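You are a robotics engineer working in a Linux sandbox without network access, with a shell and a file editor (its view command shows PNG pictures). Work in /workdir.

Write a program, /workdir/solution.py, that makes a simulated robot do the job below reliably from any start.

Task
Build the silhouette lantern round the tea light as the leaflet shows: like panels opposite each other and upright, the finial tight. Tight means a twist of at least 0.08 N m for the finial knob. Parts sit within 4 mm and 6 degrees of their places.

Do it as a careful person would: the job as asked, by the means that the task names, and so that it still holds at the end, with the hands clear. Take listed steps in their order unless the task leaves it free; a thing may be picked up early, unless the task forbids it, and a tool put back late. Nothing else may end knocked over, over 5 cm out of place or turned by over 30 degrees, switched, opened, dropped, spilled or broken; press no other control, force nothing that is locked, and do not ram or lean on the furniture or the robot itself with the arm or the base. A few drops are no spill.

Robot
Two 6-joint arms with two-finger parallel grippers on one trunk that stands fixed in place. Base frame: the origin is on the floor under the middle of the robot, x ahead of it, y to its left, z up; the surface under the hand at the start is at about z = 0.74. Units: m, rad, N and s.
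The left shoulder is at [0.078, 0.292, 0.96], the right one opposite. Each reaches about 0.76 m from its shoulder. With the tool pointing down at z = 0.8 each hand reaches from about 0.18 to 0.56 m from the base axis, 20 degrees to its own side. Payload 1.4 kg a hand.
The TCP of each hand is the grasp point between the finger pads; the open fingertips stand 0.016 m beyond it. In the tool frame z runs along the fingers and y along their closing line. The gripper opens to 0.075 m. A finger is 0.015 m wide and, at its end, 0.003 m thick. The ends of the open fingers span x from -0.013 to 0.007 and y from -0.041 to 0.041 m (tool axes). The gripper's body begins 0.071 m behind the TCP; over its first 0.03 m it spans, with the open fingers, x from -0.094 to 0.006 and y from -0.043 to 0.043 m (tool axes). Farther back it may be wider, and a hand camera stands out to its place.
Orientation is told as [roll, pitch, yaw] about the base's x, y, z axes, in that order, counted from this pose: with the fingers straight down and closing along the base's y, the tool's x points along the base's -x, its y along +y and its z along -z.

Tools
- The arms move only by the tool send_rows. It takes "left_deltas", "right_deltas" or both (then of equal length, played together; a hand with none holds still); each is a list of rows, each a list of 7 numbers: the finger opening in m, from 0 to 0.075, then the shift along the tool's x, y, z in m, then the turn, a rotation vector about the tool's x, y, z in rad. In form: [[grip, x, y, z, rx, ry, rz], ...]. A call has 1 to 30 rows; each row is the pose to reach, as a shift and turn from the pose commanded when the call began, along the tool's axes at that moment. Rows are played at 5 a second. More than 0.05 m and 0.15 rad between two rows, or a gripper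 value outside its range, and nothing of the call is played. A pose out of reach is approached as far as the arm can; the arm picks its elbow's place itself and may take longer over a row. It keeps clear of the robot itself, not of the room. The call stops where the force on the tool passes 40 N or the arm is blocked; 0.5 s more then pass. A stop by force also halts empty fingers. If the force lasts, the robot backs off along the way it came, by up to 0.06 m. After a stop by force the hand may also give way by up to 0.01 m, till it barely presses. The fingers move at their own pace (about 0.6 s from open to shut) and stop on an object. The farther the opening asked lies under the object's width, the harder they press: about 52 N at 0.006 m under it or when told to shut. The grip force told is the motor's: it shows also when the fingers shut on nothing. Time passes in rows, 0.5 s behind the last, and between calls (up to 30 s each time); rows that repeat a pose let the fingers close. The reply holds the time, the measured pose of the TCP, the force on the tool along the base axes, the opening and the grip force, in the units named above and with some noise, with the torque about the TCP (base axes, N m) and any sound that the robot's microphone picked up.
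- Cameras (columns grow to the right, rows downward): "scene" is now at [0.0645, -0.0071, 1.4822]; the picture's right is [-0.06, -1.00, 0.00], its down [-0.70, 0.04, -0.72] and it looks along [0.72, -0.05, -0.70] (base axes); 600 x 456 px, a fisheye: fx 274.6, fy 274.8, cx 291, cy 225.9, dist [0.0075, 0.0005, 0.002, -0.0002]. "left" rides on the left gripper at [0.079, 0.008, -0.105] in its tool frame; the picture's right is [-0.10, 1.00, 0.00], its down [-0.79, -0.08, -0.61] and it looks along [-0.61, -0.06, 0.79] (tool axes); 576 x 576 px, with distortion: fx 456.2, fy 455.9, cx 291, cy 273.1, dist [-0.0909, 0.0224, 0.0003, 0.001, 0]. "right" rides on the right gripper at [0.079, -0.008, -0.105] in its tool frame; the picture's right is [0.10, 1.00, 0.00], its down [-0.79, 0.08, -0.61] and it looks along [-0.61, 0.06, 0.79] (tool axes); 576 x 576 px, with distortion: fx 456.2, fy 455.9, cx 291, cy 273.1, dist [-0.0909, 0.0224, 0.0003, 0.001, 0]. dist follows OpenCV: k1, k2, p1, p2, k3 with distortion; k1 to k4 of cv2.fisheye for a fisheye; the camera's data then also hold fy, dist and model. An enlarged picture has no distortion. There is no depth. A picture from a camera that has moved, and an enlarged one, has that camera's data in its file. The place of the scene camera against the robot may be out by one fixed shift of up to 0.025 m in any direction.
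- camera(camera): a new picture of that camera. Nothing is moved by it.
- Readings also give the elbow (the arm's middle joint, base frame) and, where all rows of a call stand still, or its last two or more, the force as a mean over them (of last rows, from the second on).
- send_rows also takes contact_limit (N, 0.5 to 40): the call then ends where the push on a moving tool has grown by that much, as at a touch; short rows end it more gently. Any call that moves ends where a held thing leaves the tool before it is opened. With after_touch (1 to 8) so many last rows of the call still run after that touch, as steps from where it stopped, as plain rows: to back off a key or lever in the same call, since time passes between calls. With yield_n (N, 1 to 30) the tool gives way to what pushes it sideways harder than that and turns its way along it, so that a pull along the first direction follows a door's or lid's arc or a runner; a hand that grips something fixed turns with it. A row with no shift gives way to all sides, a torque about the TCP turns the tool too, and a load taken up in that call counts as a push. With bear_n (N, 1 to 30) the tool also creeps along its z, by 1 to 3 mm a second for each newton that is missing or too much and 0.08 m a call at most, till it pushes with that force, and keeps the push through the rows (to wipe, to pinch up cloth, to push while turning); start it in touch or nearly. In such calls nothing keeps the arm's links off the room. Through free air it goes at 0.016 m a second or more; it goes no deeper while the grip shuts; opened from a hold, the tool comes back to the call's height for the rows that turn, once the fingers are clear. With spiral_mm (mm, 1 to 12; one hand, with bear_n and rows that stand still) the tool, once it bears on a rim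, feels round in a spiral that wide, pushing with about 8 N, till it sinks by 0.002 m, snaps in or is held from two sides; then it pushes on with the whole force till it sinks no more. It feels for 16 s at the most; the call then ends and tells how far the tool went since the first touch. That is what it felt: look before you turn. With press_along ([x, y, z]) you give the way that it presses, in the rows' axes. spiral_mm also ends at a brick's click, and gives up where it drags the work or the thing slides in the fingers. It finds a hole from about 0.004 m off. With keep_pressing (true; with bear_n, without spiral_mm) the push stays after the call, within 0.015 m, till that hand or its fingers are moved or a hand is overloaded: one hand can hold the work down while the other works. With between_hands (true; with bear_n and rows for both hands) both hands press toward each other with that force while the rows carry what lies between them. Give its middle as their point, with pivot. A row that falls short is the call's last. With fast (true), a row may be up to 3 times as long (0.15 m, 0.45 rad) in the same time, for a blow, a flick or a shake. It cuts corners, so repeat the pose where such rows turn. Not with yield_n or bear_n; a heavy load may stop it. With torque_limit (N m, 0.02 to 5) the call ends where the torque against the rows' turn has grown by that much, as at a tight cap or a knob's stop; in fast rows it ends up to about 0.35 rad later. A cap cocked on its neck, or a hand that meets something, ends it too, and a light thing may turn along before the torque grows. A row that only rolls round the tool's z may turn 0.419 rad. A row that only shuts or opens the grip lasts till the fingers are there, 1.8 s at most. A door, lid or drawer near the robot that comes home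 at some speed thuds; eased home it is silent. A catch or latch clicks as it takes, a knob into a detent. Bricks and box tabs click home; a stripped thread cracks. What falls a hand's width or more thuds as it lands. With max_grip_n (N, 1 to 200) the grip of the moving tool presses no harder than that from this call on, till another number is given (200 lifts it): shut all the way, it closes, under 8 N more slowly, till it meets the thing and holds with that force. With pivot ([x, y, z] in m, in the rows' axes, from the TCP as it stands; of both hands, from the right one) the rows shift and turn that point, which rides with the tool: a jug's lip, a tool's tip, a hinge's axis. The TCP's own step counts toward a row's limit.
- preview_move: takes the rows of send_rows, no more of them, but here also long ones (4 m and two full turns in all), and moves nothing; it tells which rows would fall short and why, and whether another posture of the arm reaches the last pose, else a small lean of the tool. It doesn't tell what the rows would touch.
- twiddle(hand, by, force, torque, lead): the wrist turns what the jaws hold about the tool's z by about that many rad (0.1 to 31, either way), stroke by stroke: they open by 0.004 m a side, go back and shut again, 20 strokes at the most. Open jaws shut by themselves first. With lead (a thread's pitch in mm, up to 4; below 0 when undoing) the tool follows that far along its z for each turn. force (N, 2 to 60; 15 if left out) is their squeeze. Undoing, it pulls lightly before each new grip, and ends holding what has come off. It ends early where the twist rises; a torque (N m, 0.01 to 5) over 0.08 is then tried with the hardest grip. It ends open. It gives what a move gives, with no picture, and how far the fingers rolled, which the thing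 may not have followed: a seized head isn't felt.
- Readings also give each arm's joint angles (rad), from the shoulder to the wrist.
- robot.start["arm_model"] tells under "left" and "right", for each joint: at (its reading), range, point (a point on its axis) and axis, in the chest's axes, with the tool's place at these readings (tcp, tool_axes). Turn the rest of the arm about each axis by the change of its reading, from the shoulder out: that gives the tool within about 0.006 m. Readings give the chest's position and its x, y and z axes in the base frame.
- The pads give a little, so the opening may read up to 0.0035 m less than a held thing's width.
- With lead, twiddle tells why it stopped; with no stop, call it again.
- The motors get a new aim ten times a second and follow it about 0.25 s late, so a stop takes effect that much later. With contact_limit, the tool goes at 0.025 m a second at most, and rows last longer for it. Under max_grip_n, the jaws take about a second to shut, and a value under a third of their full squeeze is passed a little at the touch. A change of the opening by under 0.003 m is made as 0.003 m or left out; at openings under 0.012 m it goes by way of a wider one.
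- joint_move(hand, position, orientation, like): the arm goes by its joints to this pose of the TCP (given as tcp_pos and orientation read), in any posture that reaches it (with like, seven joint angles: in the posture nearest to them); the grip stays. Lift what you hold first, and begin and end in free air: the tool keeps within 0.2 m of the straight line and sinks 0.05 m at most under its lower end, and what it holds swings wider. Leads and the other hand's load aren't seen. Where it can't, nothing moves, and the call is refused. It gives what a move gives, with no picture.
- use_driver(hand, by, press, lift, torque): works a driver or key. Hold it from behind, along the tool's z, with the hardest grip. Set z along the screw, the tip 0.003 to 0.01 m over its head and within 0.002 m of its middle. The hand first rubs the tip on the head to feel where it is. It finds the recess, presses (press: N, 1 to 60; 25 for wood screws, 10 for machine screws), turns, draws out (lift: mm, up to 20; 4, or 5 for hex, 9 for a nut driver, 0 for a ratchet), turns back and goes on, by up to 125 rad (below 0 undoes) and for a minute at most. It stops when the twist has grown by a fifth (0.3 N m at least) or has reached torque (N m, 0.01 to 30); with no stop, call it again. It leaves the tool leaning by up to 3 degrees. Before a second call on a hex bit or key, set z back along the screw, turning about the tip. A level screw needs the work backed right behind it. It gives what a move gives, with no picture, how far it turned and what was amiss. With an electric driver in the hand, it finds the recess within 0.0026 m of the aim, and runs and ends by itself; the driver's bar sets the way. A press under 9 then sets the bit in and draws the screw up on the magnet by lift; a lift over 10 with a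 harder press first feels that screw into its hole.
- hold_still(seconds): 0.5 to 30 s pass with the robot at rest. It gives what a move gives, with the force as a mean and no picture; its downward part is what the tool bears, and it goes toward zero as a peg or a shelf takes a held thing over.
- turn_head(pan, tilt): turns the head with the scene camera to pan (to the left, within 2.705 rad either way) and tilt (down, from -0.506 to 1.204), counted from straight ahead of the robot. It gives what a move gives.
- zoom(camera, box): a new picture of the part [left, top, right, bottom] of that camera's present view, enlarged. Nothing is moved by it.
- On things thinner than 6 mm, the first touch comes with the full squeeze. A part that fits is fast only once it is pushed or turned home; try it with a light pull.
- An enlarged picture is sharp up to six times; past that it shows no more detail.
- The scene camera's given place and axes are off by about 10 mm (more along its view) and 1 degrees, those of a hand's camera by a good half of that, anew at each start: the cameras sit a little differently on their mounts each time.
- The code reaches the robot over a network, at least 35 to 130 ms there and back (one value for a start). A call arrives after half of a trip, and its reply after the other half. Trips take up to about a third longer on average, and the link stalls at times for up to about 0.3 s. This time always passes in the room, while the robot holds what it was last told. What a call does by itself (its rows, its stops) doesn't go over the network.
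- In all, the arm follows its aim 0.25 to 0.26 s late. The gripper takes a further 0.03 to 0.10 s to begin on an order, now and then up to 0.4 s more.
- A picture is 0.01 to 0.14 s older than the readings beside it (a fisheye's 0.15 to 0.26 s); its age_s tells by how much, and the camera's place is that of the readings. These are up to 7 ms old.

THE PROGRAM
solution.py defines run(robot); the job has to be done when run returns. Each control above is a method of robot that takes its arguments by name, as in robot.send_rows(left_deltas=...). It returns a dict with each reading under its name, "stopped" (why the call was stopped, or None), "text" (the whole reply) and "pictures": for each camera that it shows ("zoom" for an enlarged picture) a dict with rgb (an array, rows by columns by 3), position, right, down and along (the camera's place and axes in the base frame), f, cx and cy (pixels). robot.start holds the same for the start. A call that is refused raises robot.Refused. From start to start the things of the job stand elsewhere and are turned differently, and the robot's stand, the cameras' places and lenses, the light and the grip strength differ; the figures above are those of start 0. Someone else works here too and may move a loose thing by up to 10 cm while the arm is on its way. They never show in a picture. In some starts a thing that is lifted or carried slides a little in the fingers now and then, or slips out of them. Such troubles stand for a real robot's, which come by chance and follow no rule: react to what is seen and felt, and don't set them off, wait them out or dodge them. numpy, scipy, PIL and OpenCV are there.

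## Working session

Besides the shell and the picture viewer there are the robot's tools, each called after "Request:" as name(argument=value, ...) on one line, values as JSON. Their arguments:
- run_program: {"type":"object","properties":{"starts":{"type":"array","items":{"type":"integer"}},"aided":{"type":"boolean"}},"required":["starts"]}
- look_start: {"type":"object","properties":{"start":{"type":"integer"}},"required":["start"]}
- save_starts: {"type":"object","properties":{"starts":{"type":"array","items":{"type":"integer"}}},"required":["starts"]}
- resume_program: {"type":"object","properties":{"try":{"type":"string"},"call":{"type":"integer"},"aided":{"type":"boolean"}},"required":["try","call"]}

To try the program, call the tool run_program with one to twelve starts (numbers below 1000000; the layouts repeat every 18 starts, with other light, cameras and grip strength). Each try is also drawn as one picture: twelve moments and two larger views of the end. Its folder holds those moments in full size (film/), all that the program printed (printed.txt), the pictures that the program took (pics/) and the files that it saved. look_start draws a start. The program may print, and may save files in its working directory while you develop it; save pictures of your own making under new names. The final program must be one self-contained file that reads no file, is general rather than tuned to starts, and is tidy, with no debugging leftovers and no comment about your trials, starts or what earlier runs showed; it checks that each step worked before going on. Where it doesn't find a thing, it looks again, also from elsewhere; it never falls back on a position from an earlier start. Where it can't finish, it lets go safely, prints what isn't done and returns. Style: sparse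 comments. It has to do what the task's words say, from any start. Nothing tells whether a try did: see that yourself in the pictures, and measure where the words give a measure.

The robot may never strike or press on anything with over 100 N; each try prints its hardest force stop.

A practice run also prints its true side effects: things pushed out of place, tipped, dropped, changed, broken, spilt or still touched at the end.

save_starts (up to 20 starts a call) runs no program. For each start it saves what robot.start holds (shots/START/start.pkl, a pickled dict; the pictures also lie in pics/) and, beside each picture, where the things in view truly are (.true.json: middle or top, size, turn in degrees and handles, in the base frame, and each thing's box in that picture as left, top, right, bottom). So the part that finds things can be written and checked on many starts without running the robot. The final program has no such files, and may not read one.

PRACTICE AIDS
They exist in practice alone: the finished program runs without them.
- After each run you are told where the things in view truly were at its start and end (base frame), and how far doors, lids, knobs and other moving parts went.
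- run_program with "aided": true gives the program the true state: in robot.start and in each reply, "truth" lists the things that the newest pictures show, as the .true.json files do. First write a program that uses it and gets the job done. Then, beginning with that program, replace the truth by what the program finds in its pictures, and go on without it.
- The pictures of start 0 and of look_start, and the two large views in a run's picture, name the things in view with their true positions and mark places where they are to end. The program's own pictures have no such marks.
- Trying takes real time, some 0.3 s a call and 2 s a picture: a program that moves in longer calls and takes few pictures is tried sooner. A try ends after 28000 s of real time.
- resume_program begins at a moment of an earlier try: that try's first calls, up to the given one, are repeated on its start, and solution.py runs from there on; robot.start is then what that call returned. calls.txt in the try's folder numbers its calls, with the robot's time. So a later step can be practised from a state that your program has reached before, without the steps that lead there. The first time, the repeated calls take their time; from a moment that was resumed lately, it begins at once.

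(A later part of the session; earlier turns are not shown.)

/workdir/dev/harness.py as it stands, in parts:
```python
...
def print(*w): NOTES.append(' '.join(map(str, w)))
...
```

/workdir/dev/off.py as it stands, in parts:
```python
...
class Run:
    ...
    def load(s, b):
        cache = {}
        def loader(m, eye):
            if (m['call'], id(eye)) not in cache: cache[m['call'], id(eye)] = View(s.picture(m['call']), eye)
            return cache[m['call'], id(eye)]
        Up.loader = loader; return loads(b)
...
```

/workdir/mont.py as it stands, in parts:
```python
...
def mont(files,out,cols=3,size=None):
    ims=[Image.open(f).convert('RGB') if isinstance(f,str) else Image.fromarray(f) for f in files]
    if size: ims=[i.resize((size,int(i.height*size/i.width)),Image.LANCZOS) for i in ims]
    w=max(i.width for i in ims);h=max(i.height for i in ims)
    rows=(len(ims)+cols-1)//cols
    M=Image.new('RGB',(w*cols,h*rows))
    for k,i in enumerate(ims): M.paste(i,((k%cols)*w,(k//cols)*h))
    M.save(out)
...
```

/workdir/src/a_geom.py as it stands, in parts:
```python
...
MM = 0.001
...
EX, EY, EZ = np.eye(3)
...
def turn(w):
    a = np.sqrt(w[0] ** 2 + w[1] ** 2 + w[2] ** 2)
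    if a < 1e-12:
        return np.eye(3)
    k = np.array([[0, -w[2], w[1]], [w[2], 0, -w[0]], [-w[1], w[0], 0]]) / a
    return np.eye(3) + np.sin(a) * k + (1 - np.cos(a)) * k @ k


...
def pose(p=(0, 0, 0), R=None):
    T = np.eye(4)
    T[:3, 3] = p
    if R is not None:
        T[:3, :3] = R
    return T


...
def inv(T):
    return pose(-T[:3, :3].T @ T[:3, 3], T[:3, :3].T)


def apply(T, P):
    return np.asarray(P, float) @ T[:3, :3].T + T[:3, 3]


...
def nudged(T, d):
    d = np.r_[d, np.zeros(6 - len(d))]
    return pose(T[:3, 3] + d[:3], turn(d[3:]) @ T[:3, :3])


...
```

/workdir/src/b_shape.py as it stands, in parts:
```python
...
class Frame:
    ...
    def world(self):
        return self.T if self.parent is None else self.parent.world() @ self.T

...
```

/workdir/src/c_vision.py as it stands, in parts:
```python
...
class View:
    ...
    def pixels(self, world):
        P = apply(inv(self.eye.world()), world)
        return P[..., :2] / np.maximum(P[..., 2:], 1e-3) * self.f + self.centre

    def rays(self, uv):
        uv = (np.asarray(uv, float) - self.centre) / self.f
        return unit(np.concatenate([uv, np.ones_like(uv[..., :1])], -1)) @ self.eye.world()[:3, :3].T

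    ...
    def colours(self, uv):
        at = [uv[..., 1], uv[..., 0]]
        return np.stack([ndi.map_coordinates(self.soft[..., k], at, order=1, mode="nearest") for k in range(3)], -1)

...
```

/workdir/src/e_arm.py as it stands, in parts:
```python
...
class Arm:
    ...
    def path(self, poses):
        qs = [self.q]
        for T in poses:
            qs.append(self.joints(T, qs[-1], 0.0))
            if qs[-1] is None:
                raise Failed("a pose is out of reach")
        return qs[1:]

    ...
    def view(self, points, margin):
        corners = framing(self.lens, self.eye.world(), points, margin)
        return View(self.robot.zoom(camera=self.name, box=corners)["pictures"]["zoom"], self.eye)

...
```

```bash
cd /workdir && cat src/i_fit.py; cat dev/harness.py dev/exp7.py dev/exp10.py dev/off.py build.sh
```

```text
# ---------------------------------------------------------------- fitting the parts

class Fitter(Bench):
    def spot(self, arm, part):
        """Finds a standing part from the hand that hovers over it."""
        view, slack = arm.view(corners_of(part), 0.018), part.kind.slack * MM
        lines = [span(2.6 * s, step) if s > 2 * step else [0] for s, step in zip(slack, (0.0012,) * 3 + (0.014,) * 3)]
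        if part.name == "panel":
            lines[0], lines[3] = span(0.006, 0.002), span(0.12, 0.02)
        before = part.T
        part.T, _ = seek([view], part, self.bodies(), part.T @ grid(*lines))
        support = self.measure([view], {part: part.kind.slack}, 0.002)
        note("spot", part.name, support, twist_of(inv(before) @ part.T) * 1000)
        if support < 0.45:
            part.T = before
            raise Failed("the %s isn't where it was" % part.name)

    def take(self, part, uses):
        kind = part.kind
        arm, R, grip, use = self.plan(part, uses)
        part.T = part.T @ R
        arm.set_grip(kind.wide, max_grip_n=kind.force)
        self.go(arm, nudged(part.T @ grip, kind.rise * EZ))
        self.spot(arm, part)
        above = nudged(part.T @ grip, 0.8 * kind.rise * EZ)
        if np.linalg.norm(gap(arm.hand.T, above)[:2]) > 3 * MM:
            arm.slide(above)
        arm.reach(part.T @ grip, 1.5 * MM)
        miss = twist_of(grip @ inv(arm.hand.T) @ part.T)
        arm.set_grip(0)
        arm.play([], rest=3)
        note("take", arm.name, np.round(np.arcsin(grip[0, 2]) / DEG), miss * 1000, arm.width)
        if not -0.006 < arm.width - kind.width < 0.002 or arm.width < 0.0006:
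            arm.set_grip(kind.wide)
            arm.slide(nudged(arm.hand.T, kind.rise * EZ))
            raise Failed("the %s isn't in the fingers" % part.name)
        part.T = inv(grip) @ twist(miss * [1, 0, 1, 0, 1, 0] if part.name != "roof" else miss)
        part.parent, arm.load, arm.held_by = arm.hand, part, grip
        arm.slide(nudged(arm.hand.T, (kind.rise + 0.005) * EZ))
        return arm, use

    def bring(self, arm, place, points):
        """Carries the load to a pose over its place and measures it there."""
        part = arm.load
        self.go(arm, place @ inv(part.T))
        self.watch(arm, apply(place, points))
        self.see(arm, doubt=0.01)

    def see(self, arm, free=None, doubt=0.12):
        part = arm.load
        views = self.look(corners_of(part), free, part, doubt)
        if part.support < 0.4:
            raise Failed("the %s isn't seen in the hand" % part.name)
        return views

    def line_up(self, arm, place, point, tolerance, tries=3):
        """Holds the load at a pose, till a point of it is seen within tolerance of where it belongs."""
        for _ in range(tries):
            arm.reach(place @ inv(arm.load.T), tolerance, apply(arm.load.T, point), 5)
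            self.see(arm)
            miss = apply(arm.load.world(), point) - apply(place, point)
            note("line up", miss * 1000, gap(place, arm.load.world())[3:] * 1000, arm.load.support)
            if np.abs(miss * [1, 1, 0.5]).max() < tolerance:
                break

    def lift(self, arm, place, height):
        T = arm.load.world()
        arm.carry(nudged(T, (height - gap(place, T)[2]) * EZ))

    def release(self, arm):
        part = arm.load
        arm.relax()
        part.T, part.parent, arm.load = part.world(), None, None
        arm.set_grip(part.kind.free)
        arm.slide(nudged(arm.hand.T, part.kind.rise * EZ))

    def confirm(self, part, place, spread):
        """Looks whether a part that was let go sits in its place."""
        part.T = place
        self.look(corners_of(part), {part: spread})
        miss = gap(place, part.T)
        note("confirm", part.name, part.support, miss * 1000)
        if part.support < 0.4 or np.linalg.norm(miss[:3]) > 3 * MM or np.linalg.norm(miss[3:]) > 5 * DEG:
            raise Failed("the %s doesn't sit in its place" % part.name)
        part.fitted = True

    def fit_light(self, light):
        arm, seat = self.take(light, light_uses(self.base.T))
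        self.bring(arm, nudged(seat, 0.03 * EZ), lathe([(19, 0), (19, 18)], 6))
        for _ in range(4):
            self.line_up(arm, nudged(seat, 0.011 * EZ), ANY, 1.2 * MM)
            arm.push(nudged(seat, -MM * EZ), 5, ANY, -EZ, ANY)
            self.see(arm)
            miss = gap(seat, light.world())
            note("light down", miss * 1000)
            if miss[2] < 2.5 * MM and np.linalg.norm(miss[:2]) < 3 * MM:
                self.release(arm)
                return self.confirm(light, seat, [2, 2, 2, 40, 40, 0.1])
        raise Failed("the tea light doesn't go into the ring")

    def fit_post(self, post, corner):
        """Sets a corner of the tilted post into the socket's corner, and rights it from there."""
        arm, (socket, way) = self.take(post, post_uses(self.base.T, corner))
        low, ahead = 5.7 * MM * way, socket[:3, :3] @ unit(way)

        def miss(tag):
            self.see(arm)
            P = inv(socket) @ post.world()
            note(tag, (apply(P, low) - low) * (way + EZ) * 1000, turn_of(P) * 1000, post.support)
            return apply(P, low) - low

        for _ in range(6):
            self.bring(arm, post_pose(socket, way, 3.5, 20), box((-6, 6), (-6, 6), (-20, 0, 20, 50)))
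            self.line_up(arm, post_pose(socket, way, 3.5, 5), low, 2 * MM)
            arm.push(post_pose(socket, way, 3.5, -2.8), 4, low, -0.5 * EZ, ANY)
            force = -0.5 * EZ
            for side in (0.6, -0.6, 0):
                force, start = 2 * unit(ahead + side * np.cross(EZ, ahead)) - 0.5 * EZ, force
                arm.push(post_pose(socket, way, -0.5, -3), 3, low, force, start)
            if np.abs(miss("corner")[:2]).max() < 2.5 * MM:
                force, start = 1.2 * ahead - 2 * EZ, force
                arm.push(post_pose(socket, way, -0.5, -5, 0), 10, low, force, start)
                arm.push(post_pose(socket, way, 0, -21, 0), 6, low, -2.5 * EZ, force)
                if miss("down")[2] < -16 * MM:
                    self.release(arm)
                    return self.confirm(post, nudged(socket, -0.02 * EZ), [0.5, 0.5, 2, 30, 30, 0.2])
            self.lift(arm, socket, 0.02)
        raise Failed("the post doesn't go into its socket")

    def fit_panel(self, panel, side):
        """Hooks the tilted panel's low corner into the first post's groove, levels it, swings its other edge
        into the second groove and lets it down."""
        arm, slot = self.take(panel, panel_uses(self.base.T, side))
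        posts = [b for b in self.things if b.shape is POST]
        posts = [min(posts, key=lambda p: np.linalg.norm(p.T[:3, 3] - apply(slot, s * SOCKET * EX))) for s in (-1, 1)]
        first, back = -32.5 * MM * EX, -0.8 * slot[:3, 0]
        loose = {post: [0.3, 0.3, 0.1, 30, 30, 0.2] for post in posts}

        def offsets(tag):
            """How far each edge stands from the middle of its post's top, along the panel and across it (mm)."""
            self.see(arm, loose)
            tops = np.array([apply(inv(panel.world()) @ post.T, 108 * MM * EZ) for post in posts]) / MM
            note(tag, apply(inv(slot) @ panel.world(), first) * 1000, "tops", *tops[:, :2], np.array([b.support for b in [panel] + posts]))
            return np.abs(tops[:, 0]) - 32.5, tops[:, 1]

        def engaged(tag):
            along, across = offsets(tag)
            return (along < 5) & (np.abs(across) < 1.6)

        def hook():
            self.line_up(arm, panel_pose(slot, -26, 0, 93, 12), first, 1.5 * MM)
            arm.carry(panel_pose(slot, -26, 0, 81, 12))
            arm.push(panel_pose(slot, -33, 0, 81, 12), 4, first, back, ANY)
            for _ in range(4):
                along, across = offsets("hook")
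                if along[0] < 4.5 and abs(across[0]) < 1.6:
                    return True
                if along[0] < 4.5 or abs(across[0]) > 5:
                    return False
                arm.push(panel_pose(slot, -33.5, 6 * np.sign(across[0]), 81, 12), 7, first, back)
                arm.push(panel_pose(slot, -35, 0, 81, 12), 5, first, back)

        def level():
            arm.push(panel_pose(slot, -36, 0, 78), 10, first, back)
            arm.carry(panel_pose(slot, -33, 0, 76))
            for _ in range(4):
                along, across = offsets("centre")
                if along.max() < 5 and np.abs(across).max() < 1.6:
                    return True
                if along[0] > 5 or along[1] < 4.5 or np.abs(across).max() > 5:
                    return False
                x = np.clip(-33 - 0.5 * (apply(inv(slot) @ panel.world(), first)[0] / MM + 33), -34, -32)
                for swing in (4.5 * np.sign(across[1]), 0):
                    arm.slide(panel_pose(slot, x, 0, 76, 0, swing) @ inv(panel.T), 1.5 * MM)

        def lower():
            arm.carry(panel_pose(slot, -32.5, 0, 50))
            if engaged("half").all():
                arm.carry(panel_pose(slot, -32.5, 0, 0))
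                self.see(arm, loose)
                return gap(slot, panel.world())[2] < 6 * MM

        for _ in range(6):
            self.bring(arm, panel_pose(slot, -26.5, 0, 102, 12), box((-32, 0, 32), (0,), (-20, 0, 30)))
            if hook() and level() and lower():
                self.release(arm)
                return self.confirm(panel, slot, [1, 1, 2, 30, 10, 10])
            self.lift(arm, slot, 0.102)
        raise Failed("the panel doesn't go into its grooves")

    def fit_roof(self, roof):
        arm, seat = self.take(roof, roof_uses(self.base.T))
        self.bring(arm, nudged(seat, 0.025 * EZ), box((-46, 46), (-46, 46), (0, 8)))
        for radius in (2, 4, 5, 5):
            self.line_up(arm, nudged(seat, 0.012 * EZ), ANY, 1.2 * MM)
            arm.push(nudged(seat, -MM * EZ), 5, ANY, -1.5 * EZ, ANY)
            self.see(arm)
            note("roof down", gap(seat, roof.world()) * 1000)
            round_trip = [nudged(seat, np.array([radius * np.cos(a), radius * np.sin(a), -1]) * MM)
                          for a in np.arange(13) * np.pi / 6] + [nudged(seat, -MM * EZ)]
            arm.press([P @ inv(roof.T) for P in round_trip], roof.T[:3, 3], -2 * EZ)
            self.see(arm)
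            miss = gap(seat, roof.world())
            note("roof round", miss * 1000)
            if miss[2] + 0.05 * np.abs(miss[3:5]).sum() < 3 * MM:
                self.release(arm)
                return self.confirm(roof, seat, [2, 2, 2, 30, 30, 30])
        raise Failed("the roof doesn't go over the posts")

    def start_finial(self, finial, roof):
        """Sets the finial on the stud and gives it a first turn; tells the arm and the hand's poses in a stroke."""
        arm, top = self.take(finial, finial_uses(roof.T @ pose(STUD_TOP * EZ)))
        loose = {roof: [2, 2, 0.5, 5, 5, 30]}

        def at(height, angle):
            return pose(apply(roof.T, (STUD_TOP + height * MM) * EZ), top[:3, :3] @ turn(angle * EZ))

        def seated(tag):
            self.see(arm, loose)
            miss = apply(inv(roof.T), finial.world()[:3, 3]) - STUD_TOP * EZ
            note(tag, miss * 1000, gap(self.base.T, roof.T) * 1000, finial.support, roof.support)
            return np.linalg.norm(miss[:2]) < 1.1 * MM and miss[2] < -0.4 * MM

        for _ in range(8):
            self.bring(arm, at(15, 0.7), lathe([(11, -20), (11, 0), (13, 15)], 6))
            self.see(arm, loose)
            self.line_up(arm, at(3.5, 0.7), ANY, 0.7 * MM)
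            arm.push(at(-3, 0.7), 4, ANY, -EZ, ANY)
            if seated("down"):
                arm.press([at(-1.5, a) @ inv(finial.T) for a in np.linspace(0.7, -0.7, 13)[1:]], finial.T[:3, 3], -2 * EZ)
                if seated("turned"):
                    arm.relax()
                    finial.T, finial.parent, arm.load = pose((STUD_TOP - 1.2 * MM) * EZ), roof, None
                    arm.set_grip(finial.kind.wide)
                    return arm, top[:3, :3]
            self.lift(arm, at(0, 0), 0.015)
        raise Failed("the finial doesn't go on the stud")

    def fit_finial(self, finial, roof):
        """Screws the finial down in strokes, till the fingers slip on it at a twist well above the one asked."""
        arm, R = self.start_finial(finial, roof)
        grip, points = arm.held_by, np.r_[corners_of(finial), corners_of(roof)]
        free = {roof: [2, 2, 0.5, 5, 5, 30], finial: [0.3, 0.3, 0.6, 1, 1, 0.1]}

        def axis(angle, centre=None):
            x, y, z = finial.world()[:3, 3]
            return pose([x, y, z] if centre is None else [*centre[:2, 3], z], R @ turn(angle * EZ))

        room, ends = Room(arm, [b for b in self.bodies() if b not in (finial, roof)], self.other(arm)), [0.0, 0.0]
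        for k, step in enumerate((0.1, -0.1)):
            while abs(ends[k]) < 1.45:
                q = arm.joints(axis(ends[k] + step) @ grip, margin=0.1)
                if q is None or room.clearance(q) < 0.025:
                    break
                ends[k] += step
        note("ends", *ends)
        angle, force, idle = -0.7, 26, []
        for _ in range(int(60 / max(ends[0] - ends[1], 0.8))):
            arm.follow(arm.path([axis(a) @ grip for a in np.linspace(angle, ends[0], 18)[1:]]))
            self.look(points, free)
            note("regrip", gap(arm.hand.T, axis(ends[0]) @ grip)[:3] * 1000, (finial.T[:3, 3] - STUD_TOP * EZ) * 1000, gap(self.base.T, roof.T) * 1000, finial.support, roof.support)
            if min(finial.support, roof.support) < 0.4:
                raise Failed("the finial isn't seen on the roof")
            arm.reach(axis(ends[0]) @ grip, 1.8 * MM)
            arm.set_grip(0, max_grip_n=force)
            held, depth, twists = inv(arm.hand.T) @ axis(ends[0]), (STUD_TOP - finial.T[2, 3]) / MM, [0, 0]
            for piece in np.array_split(np.linspace(*ends, 25)[1:], 6 if depth > 5.5 else 1):
                arm.press([axis(a, self.base.T) @ inv(held) for a in piece], held[:3, 3], -EZ)
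                angle = piece[-1]
                twists.append(arm.reply[arm.name + "_moment"][2])
                if depth > 5.5 and idle and min(twists[-2:]) > np.median(idle) + 0.11:
                    note("tight", np.array(twists), np.median(idle))
                    return self.leave_finial(arm, finial, roof, free)
            note("stroke", arm.width, np.array(twists))
            idle += twists[-1:] * (depth < 5.5)
            force = min(force + 5 * (depth > 6.8), 40)
            arm.relax()
            arm.set_grip(finial.kind.wide)
        raise Failed("the finial doesn't get tight")

    def leave_finial(self, arm, finial, roof, free):
        """The posts have play in their sockets: stands the lantern straight before letting go."""
        seat = self.base.T @ pose(ROOF_SEAT * EZ)
        arm.relax()
        for _ in range(3):
            self.look(corners_of(roof), free)
            miss = gap(roof.T, seat) * [1, 1, 0, 0, 0, 1]
            miss[5] = wrap(miss[5], 90 * DEG)
            note("straighten", miss * 1000)
            if np.linalg.norm(miss[:2]) < 1.5 * MM and abs(miss[5]) < 1.5 * DEG:
                break
            before = arm.hand.T
            arm.slide(nudged(swung(before, roof.T[:3, 3], miss[3:]), miss[:3]))
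            roof.T = nudged(roof.T, miss * 0.7)
        arm.relax()
        arm.set_grip(finial.kind.wide)
        arm.slide(nudged(arm.hand.T, 0.035 * EZ))
        finial.fitted = True


# ================= development harness
import pickle, io, time, base64, zlib, traceback, copy
from PIL import Image, ImageDraw
np.set_printoptions(suppress=True, linewidth=220, precision=2)
LOG = []
FITS = []
class Rec:
    def __init__(s, robot):
        s._r = robot; s.start = robot.start; s.Refused = robot.Refused; s.n = 0; s.truth = robot.start.get('truth'); s.truths = []; s.t = 0
        LOG.append(('start', {}, strip(robot.start)))
    def __getattr__(s, name):
        fn = getattr(s._r, name)
        def call(**k):
            r = fn(**k); s.n += 1
            s.t = r.get('time', s.t)
            if r.get('pictures') and 'truth' in r: s.truth = r['truth']; s.truths.append(s.truth)
            for p in r.get('pictures', {}).values(): p['call'] = s.n
            LOG.append((name, k, strip(r)))
            odd = [l for l in r.get('text', '').split('\n') if name not in ('zoom', 'camera') and not l.startswith(('time', 'left_', 'right_', 'chest', 'head pan', 'left joints', 'right joints'))]
            if odd or r.get('stopped'): print('   [call %d %s] %s | %s' % (s.n, name, r.get('stopped'), ' / '.join(odd)[:400]))
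            return r
        return call
def strip(r):
    r = {k: v for k, v in r.items() if k != 'truth'}
    r['pictures'] = {n: {k: v for k, v in p.items() if k != 'rgb'} for n, p in r.get('pictures', {}).items()}
    return r
class Pk(pickle.Pickler):
    def persistent_id(s, o):
        if isinstance(o, type) and globals().get(o.__name__) is o and o.__module__ == Frame.__module__: return ('g', o.__name__)
        if isinstance(o, Rec): return ('robot',)
        if isinstance(o, np.ndarray) and o.ndim == 3 and o.dtype == np.uint8: return ('img', o.shape)
        if isinstance(o, Shape):
            for n, v in globals().items():
                if v is o: return ('g', n)
            if getattr(o, 'made', None): return ('made',) + o.made
        if isinstance(o, View): return ('view', o.meta, o.eye)
class Up(pickle.Unpickler):
    robot = None; loader = None
    def persistent_load(s, p):
        if p[0] == 'g': return globals()[p[1]]
        if p[0] == 'robot': return Up.robot
        if p[0] == 'img': return np.zeros(p[1], np.uint8)
        if p[0] == 'made': return globals()[p[1]](*p[2])
        if p[0] == 'view': return Up.loader(p[1], p[2]) if Up.loader else None
def dumps(o):
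    b = io.BytesIO(); Pk(b).dump(o); return b.getvalue()
def loads(b): return Up(io.BytesIO(b)).load()
def tagged(name):
    fn = globals()[name]
    def make(*a):
        sh = fn(*a); sh.made = (name, a); return sh
    globals()[name] = make
tagged('gripper_shape'); tagged('finger_shape')
_vi = View.__init__
def _view_init(s, picture, eye=None):
    _vi(s, picture, eye); s.meta = {k: v for k, v in picture.items() if k != 'rgb'}
View.__init__ = _view_init
_fit = fit
def sname(b):
    return next((n for n, v in globals().items() if v is b.shape), getattr(b.shape, 'made', ('?',))[0])
def fit(views, bodies, reach, pairs, **k):
    k['pairs'] = pairs
    for b in bodies: b.shares = {}
    FITS.append(dumps((views, bodies, reach, k)))
    return _fit(views, bodies, reach, **k)
def overlay(view, matches, gamma=.6, scale=1):
    im = Image.fromarray((255 * (view.rgb / 255) ** gamma).astype(np.uint8))
    if scale != 1: im = im.resize((int(im.width * scale), int(im.height * scale)), Image.BICUBIC)
    d = ImageDraw.Draw(im)
    for v, body, E, found, normal, weight, span, noise in matches:
        if v is view:
            uv = v.pixels(apply(body.world(), E[:, :3])); ok = (abs(((uv - found) * normal).sum(1)) < 1.5 * noise) & (weight > .3)
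            for (x, y), o in zip((uv + .5) * scale, ok): d.rectangle([x - .5, y - .5, x + .5, y + .5], fill=(0, 255, 255) if o else (255, 0, 0))
    return np.array(im)
STATES = {}
def checkpoint(name, job):
    STATES[name] = (job.robot.n, dumps(job)); print('## checkpoint', name, 'call', job.robot.n, 't', job.robot.t)
def run(robot):
    rec = Rec(robot); Up.robot = REC[0] = rec; t = time.process_time()
    try:
        dev_main(rec)
    except Exception:
        print(traceback.format_exc())
    finally:
        print('calls', rec.n, 'cpu', round(time.process_time() - t), 'fits', len(FITS))
        open('notes.txt', 'w').write('\n'.join(NOTES) + '\n'); import builtins; builtins.print(NOTES[-2:][0][-300:])
        pickle.dump(dict(log=LOG, fits=FITS, states=STATES, follows=FOLLOWS), open('log.pkl', 'wb'))

def truth_pose(t, lift):
    return pose(np.array(t['centre']) - [0, 0, lift], turn(t['yaw'] * DEG * EZ))
def from_truth(job):
    tr = {}
    for t in job.robot.truth: tr.setdefault(t['name'], []).append(t)
    c = np.mean([t['centre'] for t in tr['corner post']], 0) * [1, 1, 0] + [-.055, -.1995, .775] if 'lantern base' not in tr else np.array(tr['lantern base'][0]['centre']) + [0, 0, .01]; z = c - [0, 0, .026]
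    job.base = Frame(pose(c), shape=BASE)
    job.posts = [Part('post', pose(z + [.055, .132 + .045 * k, 0])) for k in range(4)]
    at = [(.083, -.15), (-.007, -.25), (.083, -.25), (-.007, -.15)]; Q = turn(90 * DEG * EZ)
    job.panels = [Part('panel', pose(z + [x, y, 0], Q)) for x, y in at]
    job.holders = [Frame(pose(z + [x, y, 0], Q), shape=HOLDER) for x, y in at]
    job.rack = Frame(pose(z + [.055, .1995, 0]), shape=RACK)
    job.roof = Part('roof', truth_pose(tr['lantern roof'][0], .027))
    job.light = Part('tea light', truth_pose(tr['battery tea light'][0], .017))
    job.finial = Part('finial', truth_pose(tr['finial knob'][0], .015))
    job.leaflet = Frame(pose(z + [.17, 0, -.009], turn(15 * DEG * EY)), shape=Shape([box((0, 100), (-260, 260), (0, 275))]))
    job.board = Frame(pose(z), shape=BOARD); job.light.T = pose(job.light.T[:3, 3]); job.finial.T = pose(job.finial.T[:3, 3])
    job.things = [job.base, Frame(job.base.T, shape=HOLES), job.board, job.rack, job.leaflet, job.roof, job.light, job.finial] + job.posts + job.panels + job.holders
def true_of(robot, name, near):
    return min(((t['centre'], t['yaw'], t['tilt']) for t in robot.truth if t['name'] == name), key=lambda t: np.linalg.norm(t[0] - near), default=None)

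REC = [None]
NOTES = []
def print(*w): NOTES.append(' '.join(map(str, w)))
def note(*w):
    print('%4d' % REC[0].n, 'f%d' % len(FITS), *[round(float(x), 4 if abs(x) < .08 else 2) if isinstance(x, (float, np.floating)) else np.round(x, 1) if isinstance(x, np.ndarray) and np.abs(x).max() > 1 else x for x in w])

def restore(robot):
    n, b = pickle.loads(zlib.decompress(base64.b64decode(STATE))); robot.n = n
    return loads(b)
FOLLOWS = []
_follow = Arm.follow
def _logged_follow(s, path, loads=None):
    before = s.q, s.motors, s.sag, s.drag; done = _follow(s, path, loads)
    FOLLOWS.append((REC[0].n, s.name, loads is not None, np.array(path), *before, s.aim, s.q, s.motors, s.load is not None)); return done
Arm.follow = _logged_follow
def dev_main(robot):
    job = Fitter(robot); from_truth(job)
    for a in job.arms:
        a.jump(a.joints(pose([.24, a.side * .42, 1.0], upright(0, 0)))); a.calibrate()
    for a in job.arms:
        job.tune(a); note('tuned', len(a.sightings), a.lash, a.errors * 1000, np.abs([gap(a.modelled(q, a.errors), T) for q, T in a.sightings]).max(0) * 1000)
    steps = [(job.fit_light, job.light)] + [(job.fit_post, p, c) for p, c in zip(job.posts[::-1], CORNERS)]
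    steps += [(job.fit_panel, job.panels[k], s) for k, s in zip((0, 1, 2, 3), (EX, -EX, EY, -EY))] + [(job.fit_roof, job.roof), (job.fit_finial, job.finial, job.roof)]
    for k, (f, *args) in enumerate(steps):
        checkpoint('%d' % k, job); f(*args)
    for a in job.arms: job.park(a)
def dev_main(robot):
    job = Fitter(robot); T = []
    for a in job.arms: a.jump(a.joints(pose([.17, a.side * .58, 1.0], upright(a.side * 1.0, 0))))
    robot.turn_head(pan=0, tilt=1.1)
    p = panorama(robot); Image.fromarray(p.pop('rgb')).save('pano.png')
    pickle.dump((p, robot.truths), open('pano.pkl', 'wb'))
import glob, sys, json, os
sys.path.insert(0, '/workdir')
for _f in sorted(glob.glob('/workdir/src/*.py')) + ['/workdir/dev/harness.py']: exec(compile(open(_f).read(), _f, 'exec'))
from mont import mont
from builtins import print
class Run:
    def __init__(s, pat):
        s.dir = sorted(glob.glob('/workdir/runs/' + pat + '*'))[-1]
        s.__dict__.update(pickle.load(open(s.dir + '/log.pkl', 'rb')))
        s.pics = [(json.load(open(f)), f[:-5] + '.png') for f in sorted(glob.glob(s.dir + '/pics/*zoom.json'), key=lambda f: int(os.path.basename(f).split('_')[0]))]
        metas = [e[2]['pictures']['zoom'] for e in s.log if e[0] == 'zoom']
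        s.file = {m['call']: p[1] for m, p in zip(metas[::-1], s.pics[::-1])}; s.meta = {m['call']: m for m in metas}
    def picture(s, call): return dict(s.meta[call], rgb=np.array(Image.open(s.file[call]).convert('RGB')))
    def load(s, b):
        cache = {}
        def loader(m, eye):
            if (m['call'], id(eye)) not in cache: cache[m['call'], id(eye)] = View(s.picture(m['call']), eye)
            return cache[m['call'], id(eye)]
        Up.loader = loader; return loads(b)
    def refit(s, i, **o):
        views, bodies, reach, k = s.load(s.fits[i]); m = _fit(views, bodies, reach, **k)
        return views, bodies, m
    def show(s, idx, out='/tmp/a.png', cols=3, size=None, **o):
        ims = []
        for i in idx:
            views, bodies, m = s.refit(i); ims += [overlay(v, m, **o) for v in views]
            print(i, [v.meta['call'] for v in views], [(sname(b), round(b.support, 2)) for b in bodies if b.shares])
        mont(ims, out, cols, size)
#!/bin/bash
# ./build.sh            -> final solution.py ; ./build.sh exp.py -> dev build with harness + experiment
cd /workdir
if [ -z "$1" ]; then cat src/*.py > solution.py; else cat src/*.py dev/harness.py "$@" > solution.py; fi
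python3 -m py_compile solution.py && wc -l solution.py
```

```bash
cd /workdir && ls -d runs/016* runs/017* && python3 -c "
import pickle,glob,numpy as np
np.set_printoptions(suppress=True,precision=3,linewidth=200)
for d in sorted(glob.glob('runs/016*')+glob.glob('runs/017*')):
    p,T=pickle.load(open(d+'/pano.pkl','rb'))
    print(d,{k:(np.round(v,3) if not isinstance(v,(str,type(None))) else v) for k,v in p.items() if k in('position','along','right','f','cx','cy')})
    if 'start18' in d or 'start25' in d:
        for t in T[0]: print('   ',{k:v for k,v in t.items() if k!='box'})
"
```

```text
runs/016_start18
runs/016_start19
runs/016_start20
runs/016_start21
runs/016_start22
runs/016_start23
runs/017_start25
runs/017_start28
runs/017_start29
runs/017_start30
runs/017_start31
runs/017_start32
runs/016_start18 {'position': array([0.035, 0.   , 1.45 ]), 'right': array([ 0., -1.,  0.]), 'along': array([ 0.454,  0.   , -0.891]), 'f': np.float64(1250.0), 'cx': np.float64(998.065), 'cy': np.float64(391.256)}
    {'name': 'battery tea light', 'centre': [0.37, 0.319, 0.766], 'size': [0.038, 0.038, 0.035], 'yaw': 70.0, 'tilt': 0, 'foot_top_z': [0.749, 0.784]}
    {'name': 'corner post', 'centre': [0.427, 0.298, 0.803], 'size': [0.012, 0.012, 0.108], 'yaw': -90.0, 'tilt': 0, 'foot_top_z': [0.749, 0.857]}
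    {'name': 'corner post', 'centre': [0.427, 0.253, 0.803], 'size': [0.012, 0.012, 0.108], 'yaw': -90.0, 'tilt': 0, 'foot_top_z': [0.749, 0.857]}
    {'name': 'corner post', 'centre': [0.427, 0.208, 0.803], 'size': [0.012, 0.012, 0.108], 'yaw': -90.0, 'tilt': 0, 'foot_top_z': [0.749, 0.857]}
    {'name': 'corner post', 'centre': [0.427, 0.163, 0.803], 'size': [0.012, 0.012, 0.108], 'yaw': -90.0, 'tilt': 0, 'foot_top_z': [0.749, 0.857]}
    {'name': 'fir tree panel', 'centre': [0.455, -0.12, 0.792], 'size': [0.065, 0.002, 0.086], 'yaw': -90.0, 'tilt': 3, 'foot_top_z': [0.749, 0.835]}
    {'name': 'butterfly panel', 'centre': [0.455, -0.22, 0.792], 'size': [0.065, 0.002, 0.086], 'yaw': -90.0, 'tilt': 3, 'foot_top_z': [0.749, 0.835]}
    {'name': 'fir tree panel', 'centre': [0.365, -0.22, 0.792], 'size': [0.065, 0.002, 0.086], 'yaw': -90.0, 'tilt': 3, 'foot_top_z': [0.749, 0.835]}
    {'name': 'butterfly panel', 'centre': [0.365, -0.12, 0.792], 'size': [0.065, 0.002, 0.086], 'yaw': -90.0, 'tilt': 3, 'foot_top_z': [0.749, 0.835]}
    {'name': 'lantern roof', 'centre': [0.279, -0.175, 0.776], 'size': [0.096, 0.096, 0.055], 'yaw': 60.0, 'tilt': 0, 'foot_top_z': [0.749, 0.804]}
    {'name': 'finial knob', 'centre': [0.251, 0.195, 0.764], 'size': [0.026, 0.026, 0.031], 'yaw': 125.0, 'tilt': 0, 'foot_top_z': [0.749, 0.78]}
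    {'name': 'pendant box', 'centre': [0.372, -0.66, 0.749], 'size': [0.056, 0.04, 0.018], 'yaw': -86.0, 'tilt': 0, 'foot_top_z': [0.74, 0.758]}
    {'name': 'wax tin', 'centre': [0.462, -0.66, 0.748], 'size': [0.038, 0.038, 0.017], 'yaw': -90.0, 'tilt': 0, 'foot_top_z': [0.74, 0.757]}
runs/016_start19 {'position': array([ 0.035, -0.   ,  1.45 ]), 'right': array([-0.001, -1.   ,  0.   ]), 'along': array([ 0.454, -0.   , -0.891]), 'f': np.float64(1250.0), 'cx': np.float64(998.595), 'cy': np.float64(391.282)}
runs/016_start20 {'position': array([0.035, 0.   , 1.45 ]), 'right': array([ 0.001, -1.   ,  0.   ]), 'along': array([ 0.453,  0.   , -0.891]), 'f': np.float64(1250.0), 'cx': np.float64(997.472), 'cy': np.float64(392.402)}
runs/016_start21 {'position': array([0.035, 0.   , 1.45 ]), 'right': array([ 0.002, -1.   ,  0.   ]), 'along': array([ 0.454,  0.001, -0.891]), 'f': np.float64(1250.0), 'cx': np.float64(996.786), 'cy': np.float64(391.735)}
runs/016_start22 {'position': array([ 0.035, -0.   ,  1.45 ]), 'right': array([-0., -1.,  0.]), 'along': array([ 0.455,  0.   , -0.891]), 'f': np.float64(1250.0), 'cx': np.float64(998.802), 'cy': np.float64(389.57)}
runs/016_start23 {'position': array([0.035, 0.   , 1.45 ]), 'right': array([ 0.001, -1.   ,  0.   ]), 'along': array([ 0.455,  0.   , -0.891]), 'f': np.float64(1250.0), 'cx': np.float64(997.855), 'cy': np.float64(389.589)}
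runs/017_start25 {'position': array([0.035, 0.   , 1.45 ]), 'right': array([ 0.001, -1.   ,  0.   ]), 'along': array([ 0.453,  0.   , -0.891]), 'f': np.float64(1250.0), 'cx': np.float64(997.47), 'cy': np.float64(392.222)}
    {'name': 'battery tea light', 'centre': [0.552, 0.125, 0.763], 'size': [0.038, 0.038, 0.035], 'yaw': 52.0, 'tilt': 25, 'foot_top_z': [0.736, 0.791]}
    {'name': 'corner post', 'centre': [0.477, 0.147, 0.803], 'size': [0.012, 0.012, 0.108], 'yaw': -90.0, 'tilt': 0, 'foot_top_z': [0.749, 0.857]}
    {'name': 'corner post', 'centre': [0.477, 0.102, 0.803], 'size': [0.012, 0.012, 0.108], 'yaw': -90.0, 'tilt': 0, 'foot_top_z': [0.749, 0.857]}
    {'name': 'corner post', 'centre': [0.477, 0.057, 0.803], 'size': [0.012, 0.012, 0.108], 'yaw': -90.0, 'tilt': 0, 'foot_top_z': [0.749, 0.857]}
    {'name': 'corner post', 'centre': [0.477, 0.012, 0.803], 'size': [0.012, 0.012, 0.108], 'yaw': -90.0, 'tilt': 0, 'foot_top_z': [0.749, 0.857]}
    {'name': 'fir tree panel', 'centre': [0.505, -0.27, 0.792], 'size': [0.065, 0.002, 0.086], 'yaw': -90.0, 'tilt': 3, 'foot_top_z': [0.749, 0.835]}
    {'name': 'butterfly panel', 'centre': [0.505, -0.37, 0.792], 'size': [0.065, 0.002, 0.086], 'yaw': -90.0, 'tilt': 3, 'foot_top_z': [0.749, 0.835]}
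    {'name': 'fir tree panel', 'centre': [0.415, -0.37, 0.792], 'size': [0.065, 0.002, 0.086], 'yaw': -90.0, 'tilt': 3, 'foot_top_z': [0.749, 0.835]}
    {'name': 'butterfly panel', 'centre': [0.415, -0.27, 0.792], 'size': [0.065, 0.002, 0.086], 'yaw': -90.0, 'tilt': 3, 'foot_top_z': [0.749, 0.835]}
    {'name': 'lantern roof', 'centre': [0.329, -0.265, 0.776], 'size': [0.096, 0.096, 0.055], 'yaw': -5.0, 'tilt': 0, 'foot_top_z': [0.749, 0.804]}
    {'name': 'finial knob', 'centre': [0.519, 0.198, 0.764], 'size': [0.026, 0.026, 0.031], 'yaw': 64.0, 'tilt': 0, 'foot_top_z': [0.749, 0.78]}
    {'name': 'pendant box', 'centre': [0.422, -0.81, 0.749], 'size': [0.056, 0.04, 0.018], 'yaw': -86.0, 'tilt': 0, 'foot_top_z': [0.74, 0.758]}
runs/017_start28 {'position': array([0.036, 0.   , 1.451]), 'right': array([ 0., -1.,  0.]), 'along': array([ 0.455,  0.   , -0.89 ]), 'f': np.float64(1250.0), 'cx': np.float64(998.385), 'cy': np.float64(388.163)}
runs/017_start29 {'position': array([ 0.035, -0.   ,  1.45 ]), 'right': array([-0., -1.,  0.]), 'along': array([ 0.454, -0.   , -0.891]), 'f': np.float64(1250.0), 'cx': np.float64(998.344), 'cy': np.float64(390.571)}
runs/017_start30 {'position': array([0.035, 0.   , 1.45 ]), 'right': array([ 0.001, -1.   ,  0.   ]), 'along': array([ 0.453,  0.   , -0.892]), 'f': np.float64(1250.0), 'cx': np.float64(997.623), 'cy': np.float64(392.524)}
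runs/017_start31 {'position': array([0.035, 0.   , 1.45 ]), 'right': array([ 0.002, -1.   ,  0.   ]), 'along': array([ 0.452,  0.001, -0.892]), 'f': np.float64(1250.0), 'cx': np.float64(996.503), 'cy': np.float64(394.501)}
runs/017_start32 {'position': array([ 0.035, -0.   ,  1.45 ]), 'right': array([ 0., -1.,  0.]), 'along': array([ 0.455,  0.   , -0.891]), 'f': np.float64(1250.0), 'cx': np.float64(998.408), 'cy': np.float64(389.276)}
```

```bash
cd /workdir && cp $(ls -d runs/01[67]_start25)/pano.png /tmp/a.png; cat mont.py; ls shots | head -30
```

```text
import sys
from PIL import Image
def mont(files,out,cols=3,size=None):
    ims=[Image.open(f).convert('RGB') if isinstance(f,str) else Image.fromarray(f) for f in files]
    if size: ims=[i.resize((size,int(i.height*size/i.width)),Image.LANCZOS) for i in ims]
    w=max(i.width for i in ims);h=max(i.height for i in ims)
    rows=(len(ims)+cols-1)//cols
    M=Image.new('RGB',(w*cols,h*rows))
    for k,i in enumerate(ims): M.paste(i,((k%cols)*w,(k//cols)*h))
    M.save(out)
if __name__=='__main__':
    mont(sys.argv[4:],sys.argv[1],int(sys.argv[2]),int(sys.argv[3]) or None)
0
1
10
11
12
13
14
15
16
17
2
3
4
5
6
7
8
9
```

View /tmp/a.png

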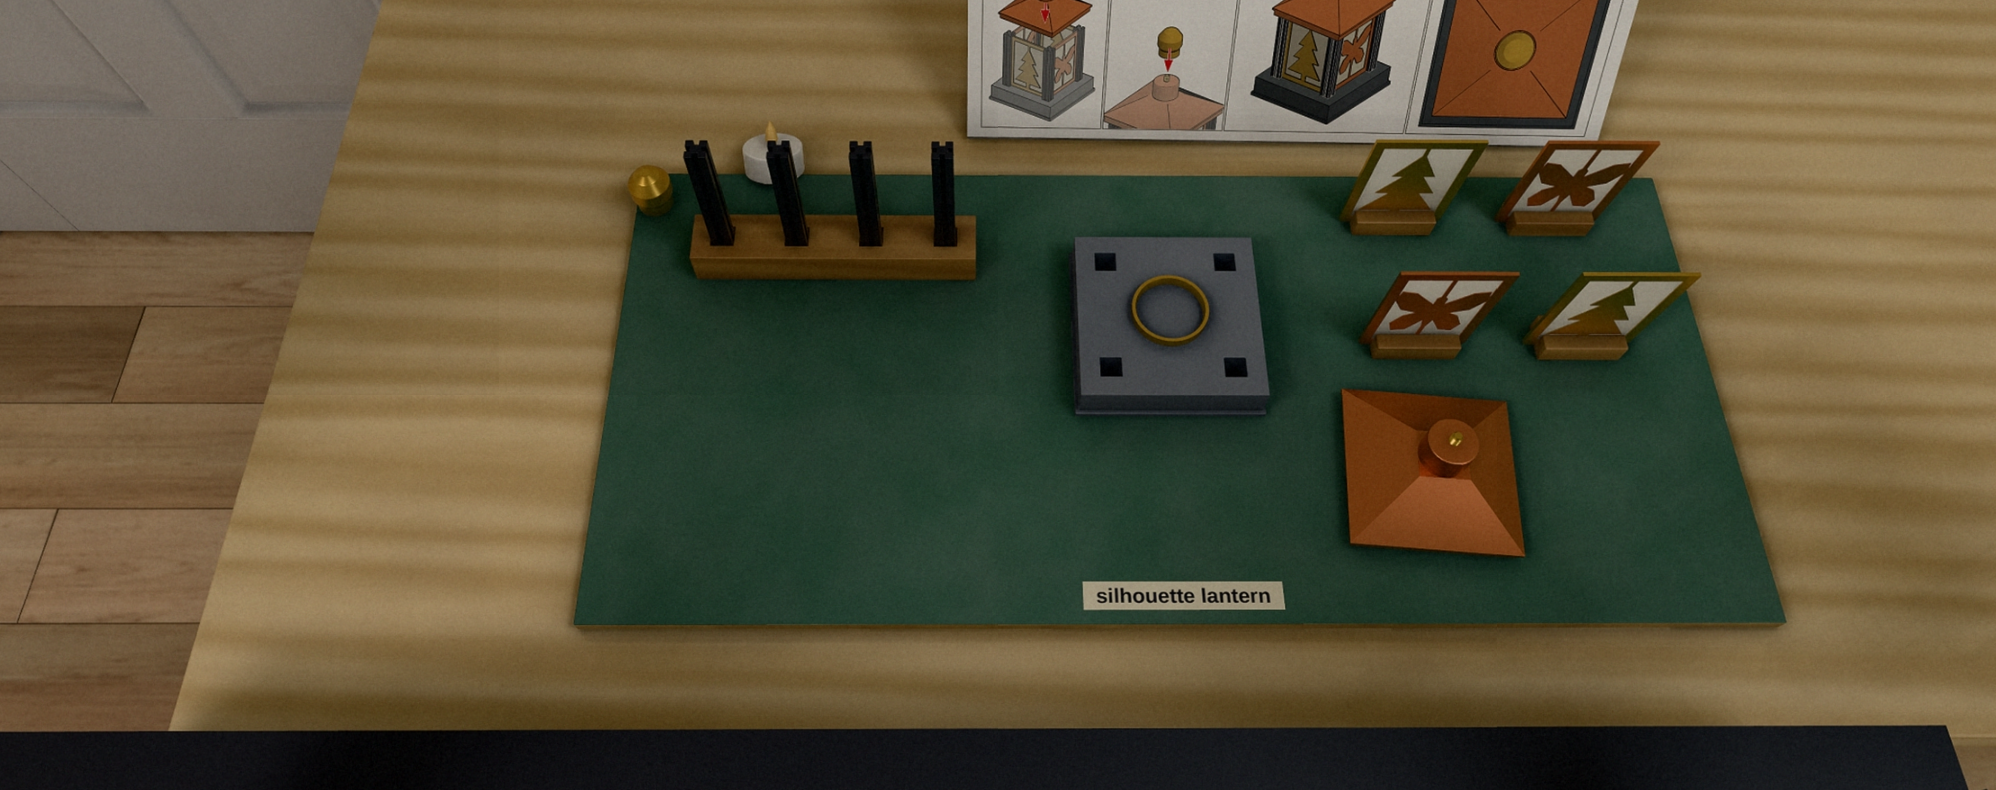

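```bash
cd /workdir && cat > dev/pan.py <<'EOF'
from dev.off import *
from scipy.optimize import least_squares
def panos():
    for d in sorted(glob.glob('/workdir/runs/016*')+glob.glob('/workdir/runs/017*')):
        p,T=pickle.load(open(d+'/pano.pkl','rb')); p['rgb']=np.array(Image.open(d+'/pano.png').convert('RGB'))
        tr={}
        for L in T:
            for t in L: tr[t['name'],tuple(t['centre'])]=t
        yield d.split('/')[-1],p,list(tr.values())
EOF
cat > /tmp/t1.py <<'EOF'
import sys; sys.path.insert(0,'/workdir')
from dev.pan import *
def ground(view,uv,z):
    o,r=view.eye.world()[:3,3],view.rays(uv)
    return o+r*(z-o[2])/r[...,2:]
def largest(mask):
    labels,n=ndi.label(mask)
    return labels==1+np.argmax(np.bincount(labels.ravel(),minlength=2)[1:])
for name,p,tr in panos():
    v=View(p); r,g,b=np.moveaxis(v.soft**2,-1,0)
    m=largest(ndi.binary_opening((g>1.2*r)&(g>.9*b),iterations=2))
    uv=np.argwhere(m&~ndi.binary_erosion(m))[:,::-1]; h=uv[ConvexHull(uv).vertices]
    rim=np.vstack([np.linspace(a,b,int(np.linalg.norm(b-a)/12),endpoint=False) for a,b in zip(h,np.roll(h,1,0))])
    told=v.eye.T; P=ground(v,rim,.749); mid=(P.min(0)+P.max(0))/2
    def miss(x):
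        v.eye.T=nudged(told,x[:6]); Q=apply(inv(pose(mid+[x[6],x[7],0],turn(x[8]*EZ))),ground(v,rim,.749))
        return np.r_[(np.abs(Q[:,:2])-[.15,.33]).max(1)/MM,x[:6]/[.015,.015,.02,.015,.015,.015],x[8]/.01]
    s=least_squares(miss,np.zeros(9),loss='soft_l1',x_scale=.01); e=miss(s.x)
    posts=np.mean([t['centre'] for t in tr if t['name']=='corner post'],0); bc=posts+[-.085,-.1995,0]
    print(name,s.x*1000,np.median(abs(e)).round(2),'centre err',(mid[:2]+s.x[6:8]-bc[:2])*1000)
    off=np.r_[mid[:2]+s.x[6:8]-bc[:2],0]
    def col(P):
        c=np.median(v.colours(v.pixels(np.array(P)+off)+np.random.uniform(-3,3,(30,2)))**2-4,0); return '%3d %4.2f %4.2f'%(c[1],c[0]/c[1],c[2]/c[1])
    B=np.r_[bc[:2]+[.03,0],0]
    g=lambda n:[np.array(t['centre']) for t in tr if t['name']==n][0]
    print('   base',col(B+[-.04,0,.775]),'|board',col(B+[-.1,0,.749]),'|post',col(g('corner post')),'|rack',col(B+[.055,.2,.773]),'|roof',col(g('lantern roof')+[0,.03,-.01]),'|fin',col(g('finial knob')),'|light',col(g('battery tea light')+[0,.012,0]),'|fir',col(g('fir tree panel')),'|but',col(g('butterfly panel')+[0,.012,.006]),'|table',col(B+[-.2,.2,.74]))
EOF
python3 /tmp/t1.py
```

```text
016_start18 [ -0.    -0.   -19.7    9.39 -11.02  -8.44   0.58   6.26   3.46] 0.19 centre err [-1.46 -5.88]
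   base  74 0.97 1.01 |board  66 0.64 0.72 |post   7 1.15 0.60 |rack  69 1.42 0.37 |roof  54 2.04 0.17 |fin 177 1.21 0.53 |light 151 1.05 0.90 |fir  42 1.28 0.02 |but  29 1.87 0.05 |table  12 1.15 0.85
016_start19 [  0.     0.   -13.92 -32.33  45.    -4.92 -51.84 -29.05   2.09] 0.36 centre err [-14.94 -43.67]
   base  65 0.96 1.02 |board  62 0.60 0.70 |post   4 1.23 0.42 |rack  51 1.51 0.19 |roof  57 1.95 0.21 |fin  80 1.34 0.13 |light 120 1.10 0.84 |fir  50 1.30 0.02 |but  36 1.86 0.03 |table 106 1.20 0.60
016_start20 [ -0.    -0.     0.45 -44.71  54.28  -6.45 -55.28 -40.57   2.7 ] 0.41 centre err [-36.51 -51.3 ]
   base  58 0.97 1.07 |board  43 0.47 0.69 |post  22 0.72 0.47 |rack  37 1.61 0.12 |roof  46 2.16 0.10 |fin  48 1.55 0.01 |light 103 1.24 0.50 |fir  57 1.29 0.28 |but  34 1.96 0.04 |table 119 1.22 0.66
016_start21 [ -0.     0.   -25.51   8.54   5.78  -7.74 -16.59   0.23   3.21] 0.15 centre err [15.92 19.24]
   base  72 0.94 1.03 |board  47 0.52 0.64 |post   5 1.03 0.50 |rack  69 1.38 0.37 |roof  52 1.92 0.17 |fin 110 1.29 0.25 |light 132 1.02 0.90 |fir  40 1.23 0.01 |but  28 1.80 0.03 |table   6 1.25 0.73
016_start22 [ -0.     0.   -12.48  -4.72   2.95   3.46  -8.08  -1.83  -1.52] 0.13 centre err [-3.13 -4.18]
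   base  79 0.95 1.00 |board  68 0.64 0.73 |post   6 0.72 0.56 |rack  67 1.40 0.35 |roof  57 1.93 0.22 |fin 143 1.20 0.42 |light 149 1.02 0.90 |fir  44 1.25 0.02 |but  30 1.82 0.02 |table  15 0.98 1.02
016_start23 [ -0.     0.   -22.52  14.43   0.51   3.8  -10.41  10.54  -1.66] 0.15 centre err [ 0.29 19.24]
   base  73 0.92 1.11 |board  65 0.57 0.80 |post   5 0.91 0.89 |rack  75 1.38 0.42 |roof  68 1.90 0.34 |fin 159 1.21 0.45 |light 168 1.01 0.97 |fir  43 1.24 0.00 |but  29 1.78 0.03 |table   5 0.99 1.46
017_start25 [  0.     0.   -43.19 -30.19   2.71  -8.02 -25.29 -21.32   3.32] 0.13 centre err [-13.67  -5.11]
   base  71 0.95 1.03 |board  60 0.62 0.77 |post   4 0.70 0.81 |rack  59 1.45 0.36 |roof  55 2.01 0.27 |fin 127 1.25 0.38 |light 127 1.06 0.87 |fir  43 1.21 0.03 |but  28 1.89 0.05 |table  99 1.21 0.63
017_start28 [  0.     0.   -15.07  -1.22  -2.03   2.72  -6.77   1.54  -1.2 ] 0.05 centre err [-8.84  3.36]
   base  75 1.02 0.98 |board  68 0.68 0.69 |post   5 0.97 0.56 |rack  73 1.47 0.36 |roof  55 2.06 0.15 |fin  92 1.32 0.19 |light 156 1.08 0.88 |fir  48 1.31 0.02 |but  32 1.85 0.04 |table 113 1.26 0.60
017_start29 [ -0.     0.     4.01   0.83  13.83  -3.92 -10.84  -1.19   1.71] 0.08 centre err [5.68 4.85]
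   base  76 0.98 1.00 |board  67 0.65 0.70 |post   6 0.84 0.60 |rack  69 1.42 0.34 |roof  57 1.97 0.19 |fin   6 1.00 0.86 |light 167 1.04 0.90 |fir  49 1.23 0.02 |but  32 1.72 0.04 |table  96 1.22 0.56
017_start30 [  0.    -0.   -10.36  15.56  -6.58   1.1   -1.5   14.99  -0.48] 0.06 centre err [ 12.28 -13.87]
   base  72 1.02 0.97 |board  64 0.65 0.62 |post   6 0.98 0.26 |rack  70 1.48 0.30 |roof  60 2.03 0.17 |fin  84 1.40 0.11 |light 169 1.08 0.87 |fir  50 1.34 0.01 |but  33 1.85 0.05 |table 109 1.26 0.55
017_start31 [ -0.     0.    -9.27 -16.88   5.22  -2.85 -10.53 -15.63   1.26] 0.09 centre err [  3.56 -13.85]
   base  79 1.00 1.00 |board  68 0.65 0.71 |post   5 1.15 0.49 |rack  76 1.45 0.36 |roof  64 1.96 0.22 |fin 140 1.25 0.38 |light 191 1.06 0.91 |fir  50 1.29 0.02 |but  36 1.80 0.05 |table 107 1.24 0.59
017_start32 [ -0.    -0.   -11.91  -0.78 -17.2    8.36   9.66   1.03  -3.43] 0.07 centre err [ 9.47 10.31]
   base  77 1.05 0.98 |board  70 0.71 0.71 |post   6 1.05 0.46 |rack  71 1.53 0.34 |roof  60 2.10 0.22 |fin  86 1.41 0.16 |light 171 1.11 0.88 |fir  44 1.38 0.02 |but  30 1.98 0.02 |table  15 1.20 0.94
```

```bash
cd /workdir && cat >> /tmp/t1.py <<'EOF'
    if name[-2:] in('19','20','25'):
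        im=v.rgb.copy(); im[m&~ndi.binary_erosion(m,iterations=2)]=(255,0,255)
        for x,y in rim.astype(int): im[y-2:y+3,x-2:x+3]=(0,255,255)
        globals().setdefault('ims',[]).append(im)
mont(ims,'/tmp/a.png',1,1300)
EOF
python3 /tmp/t1.py >/dev/null
```

```text
(no output)
```

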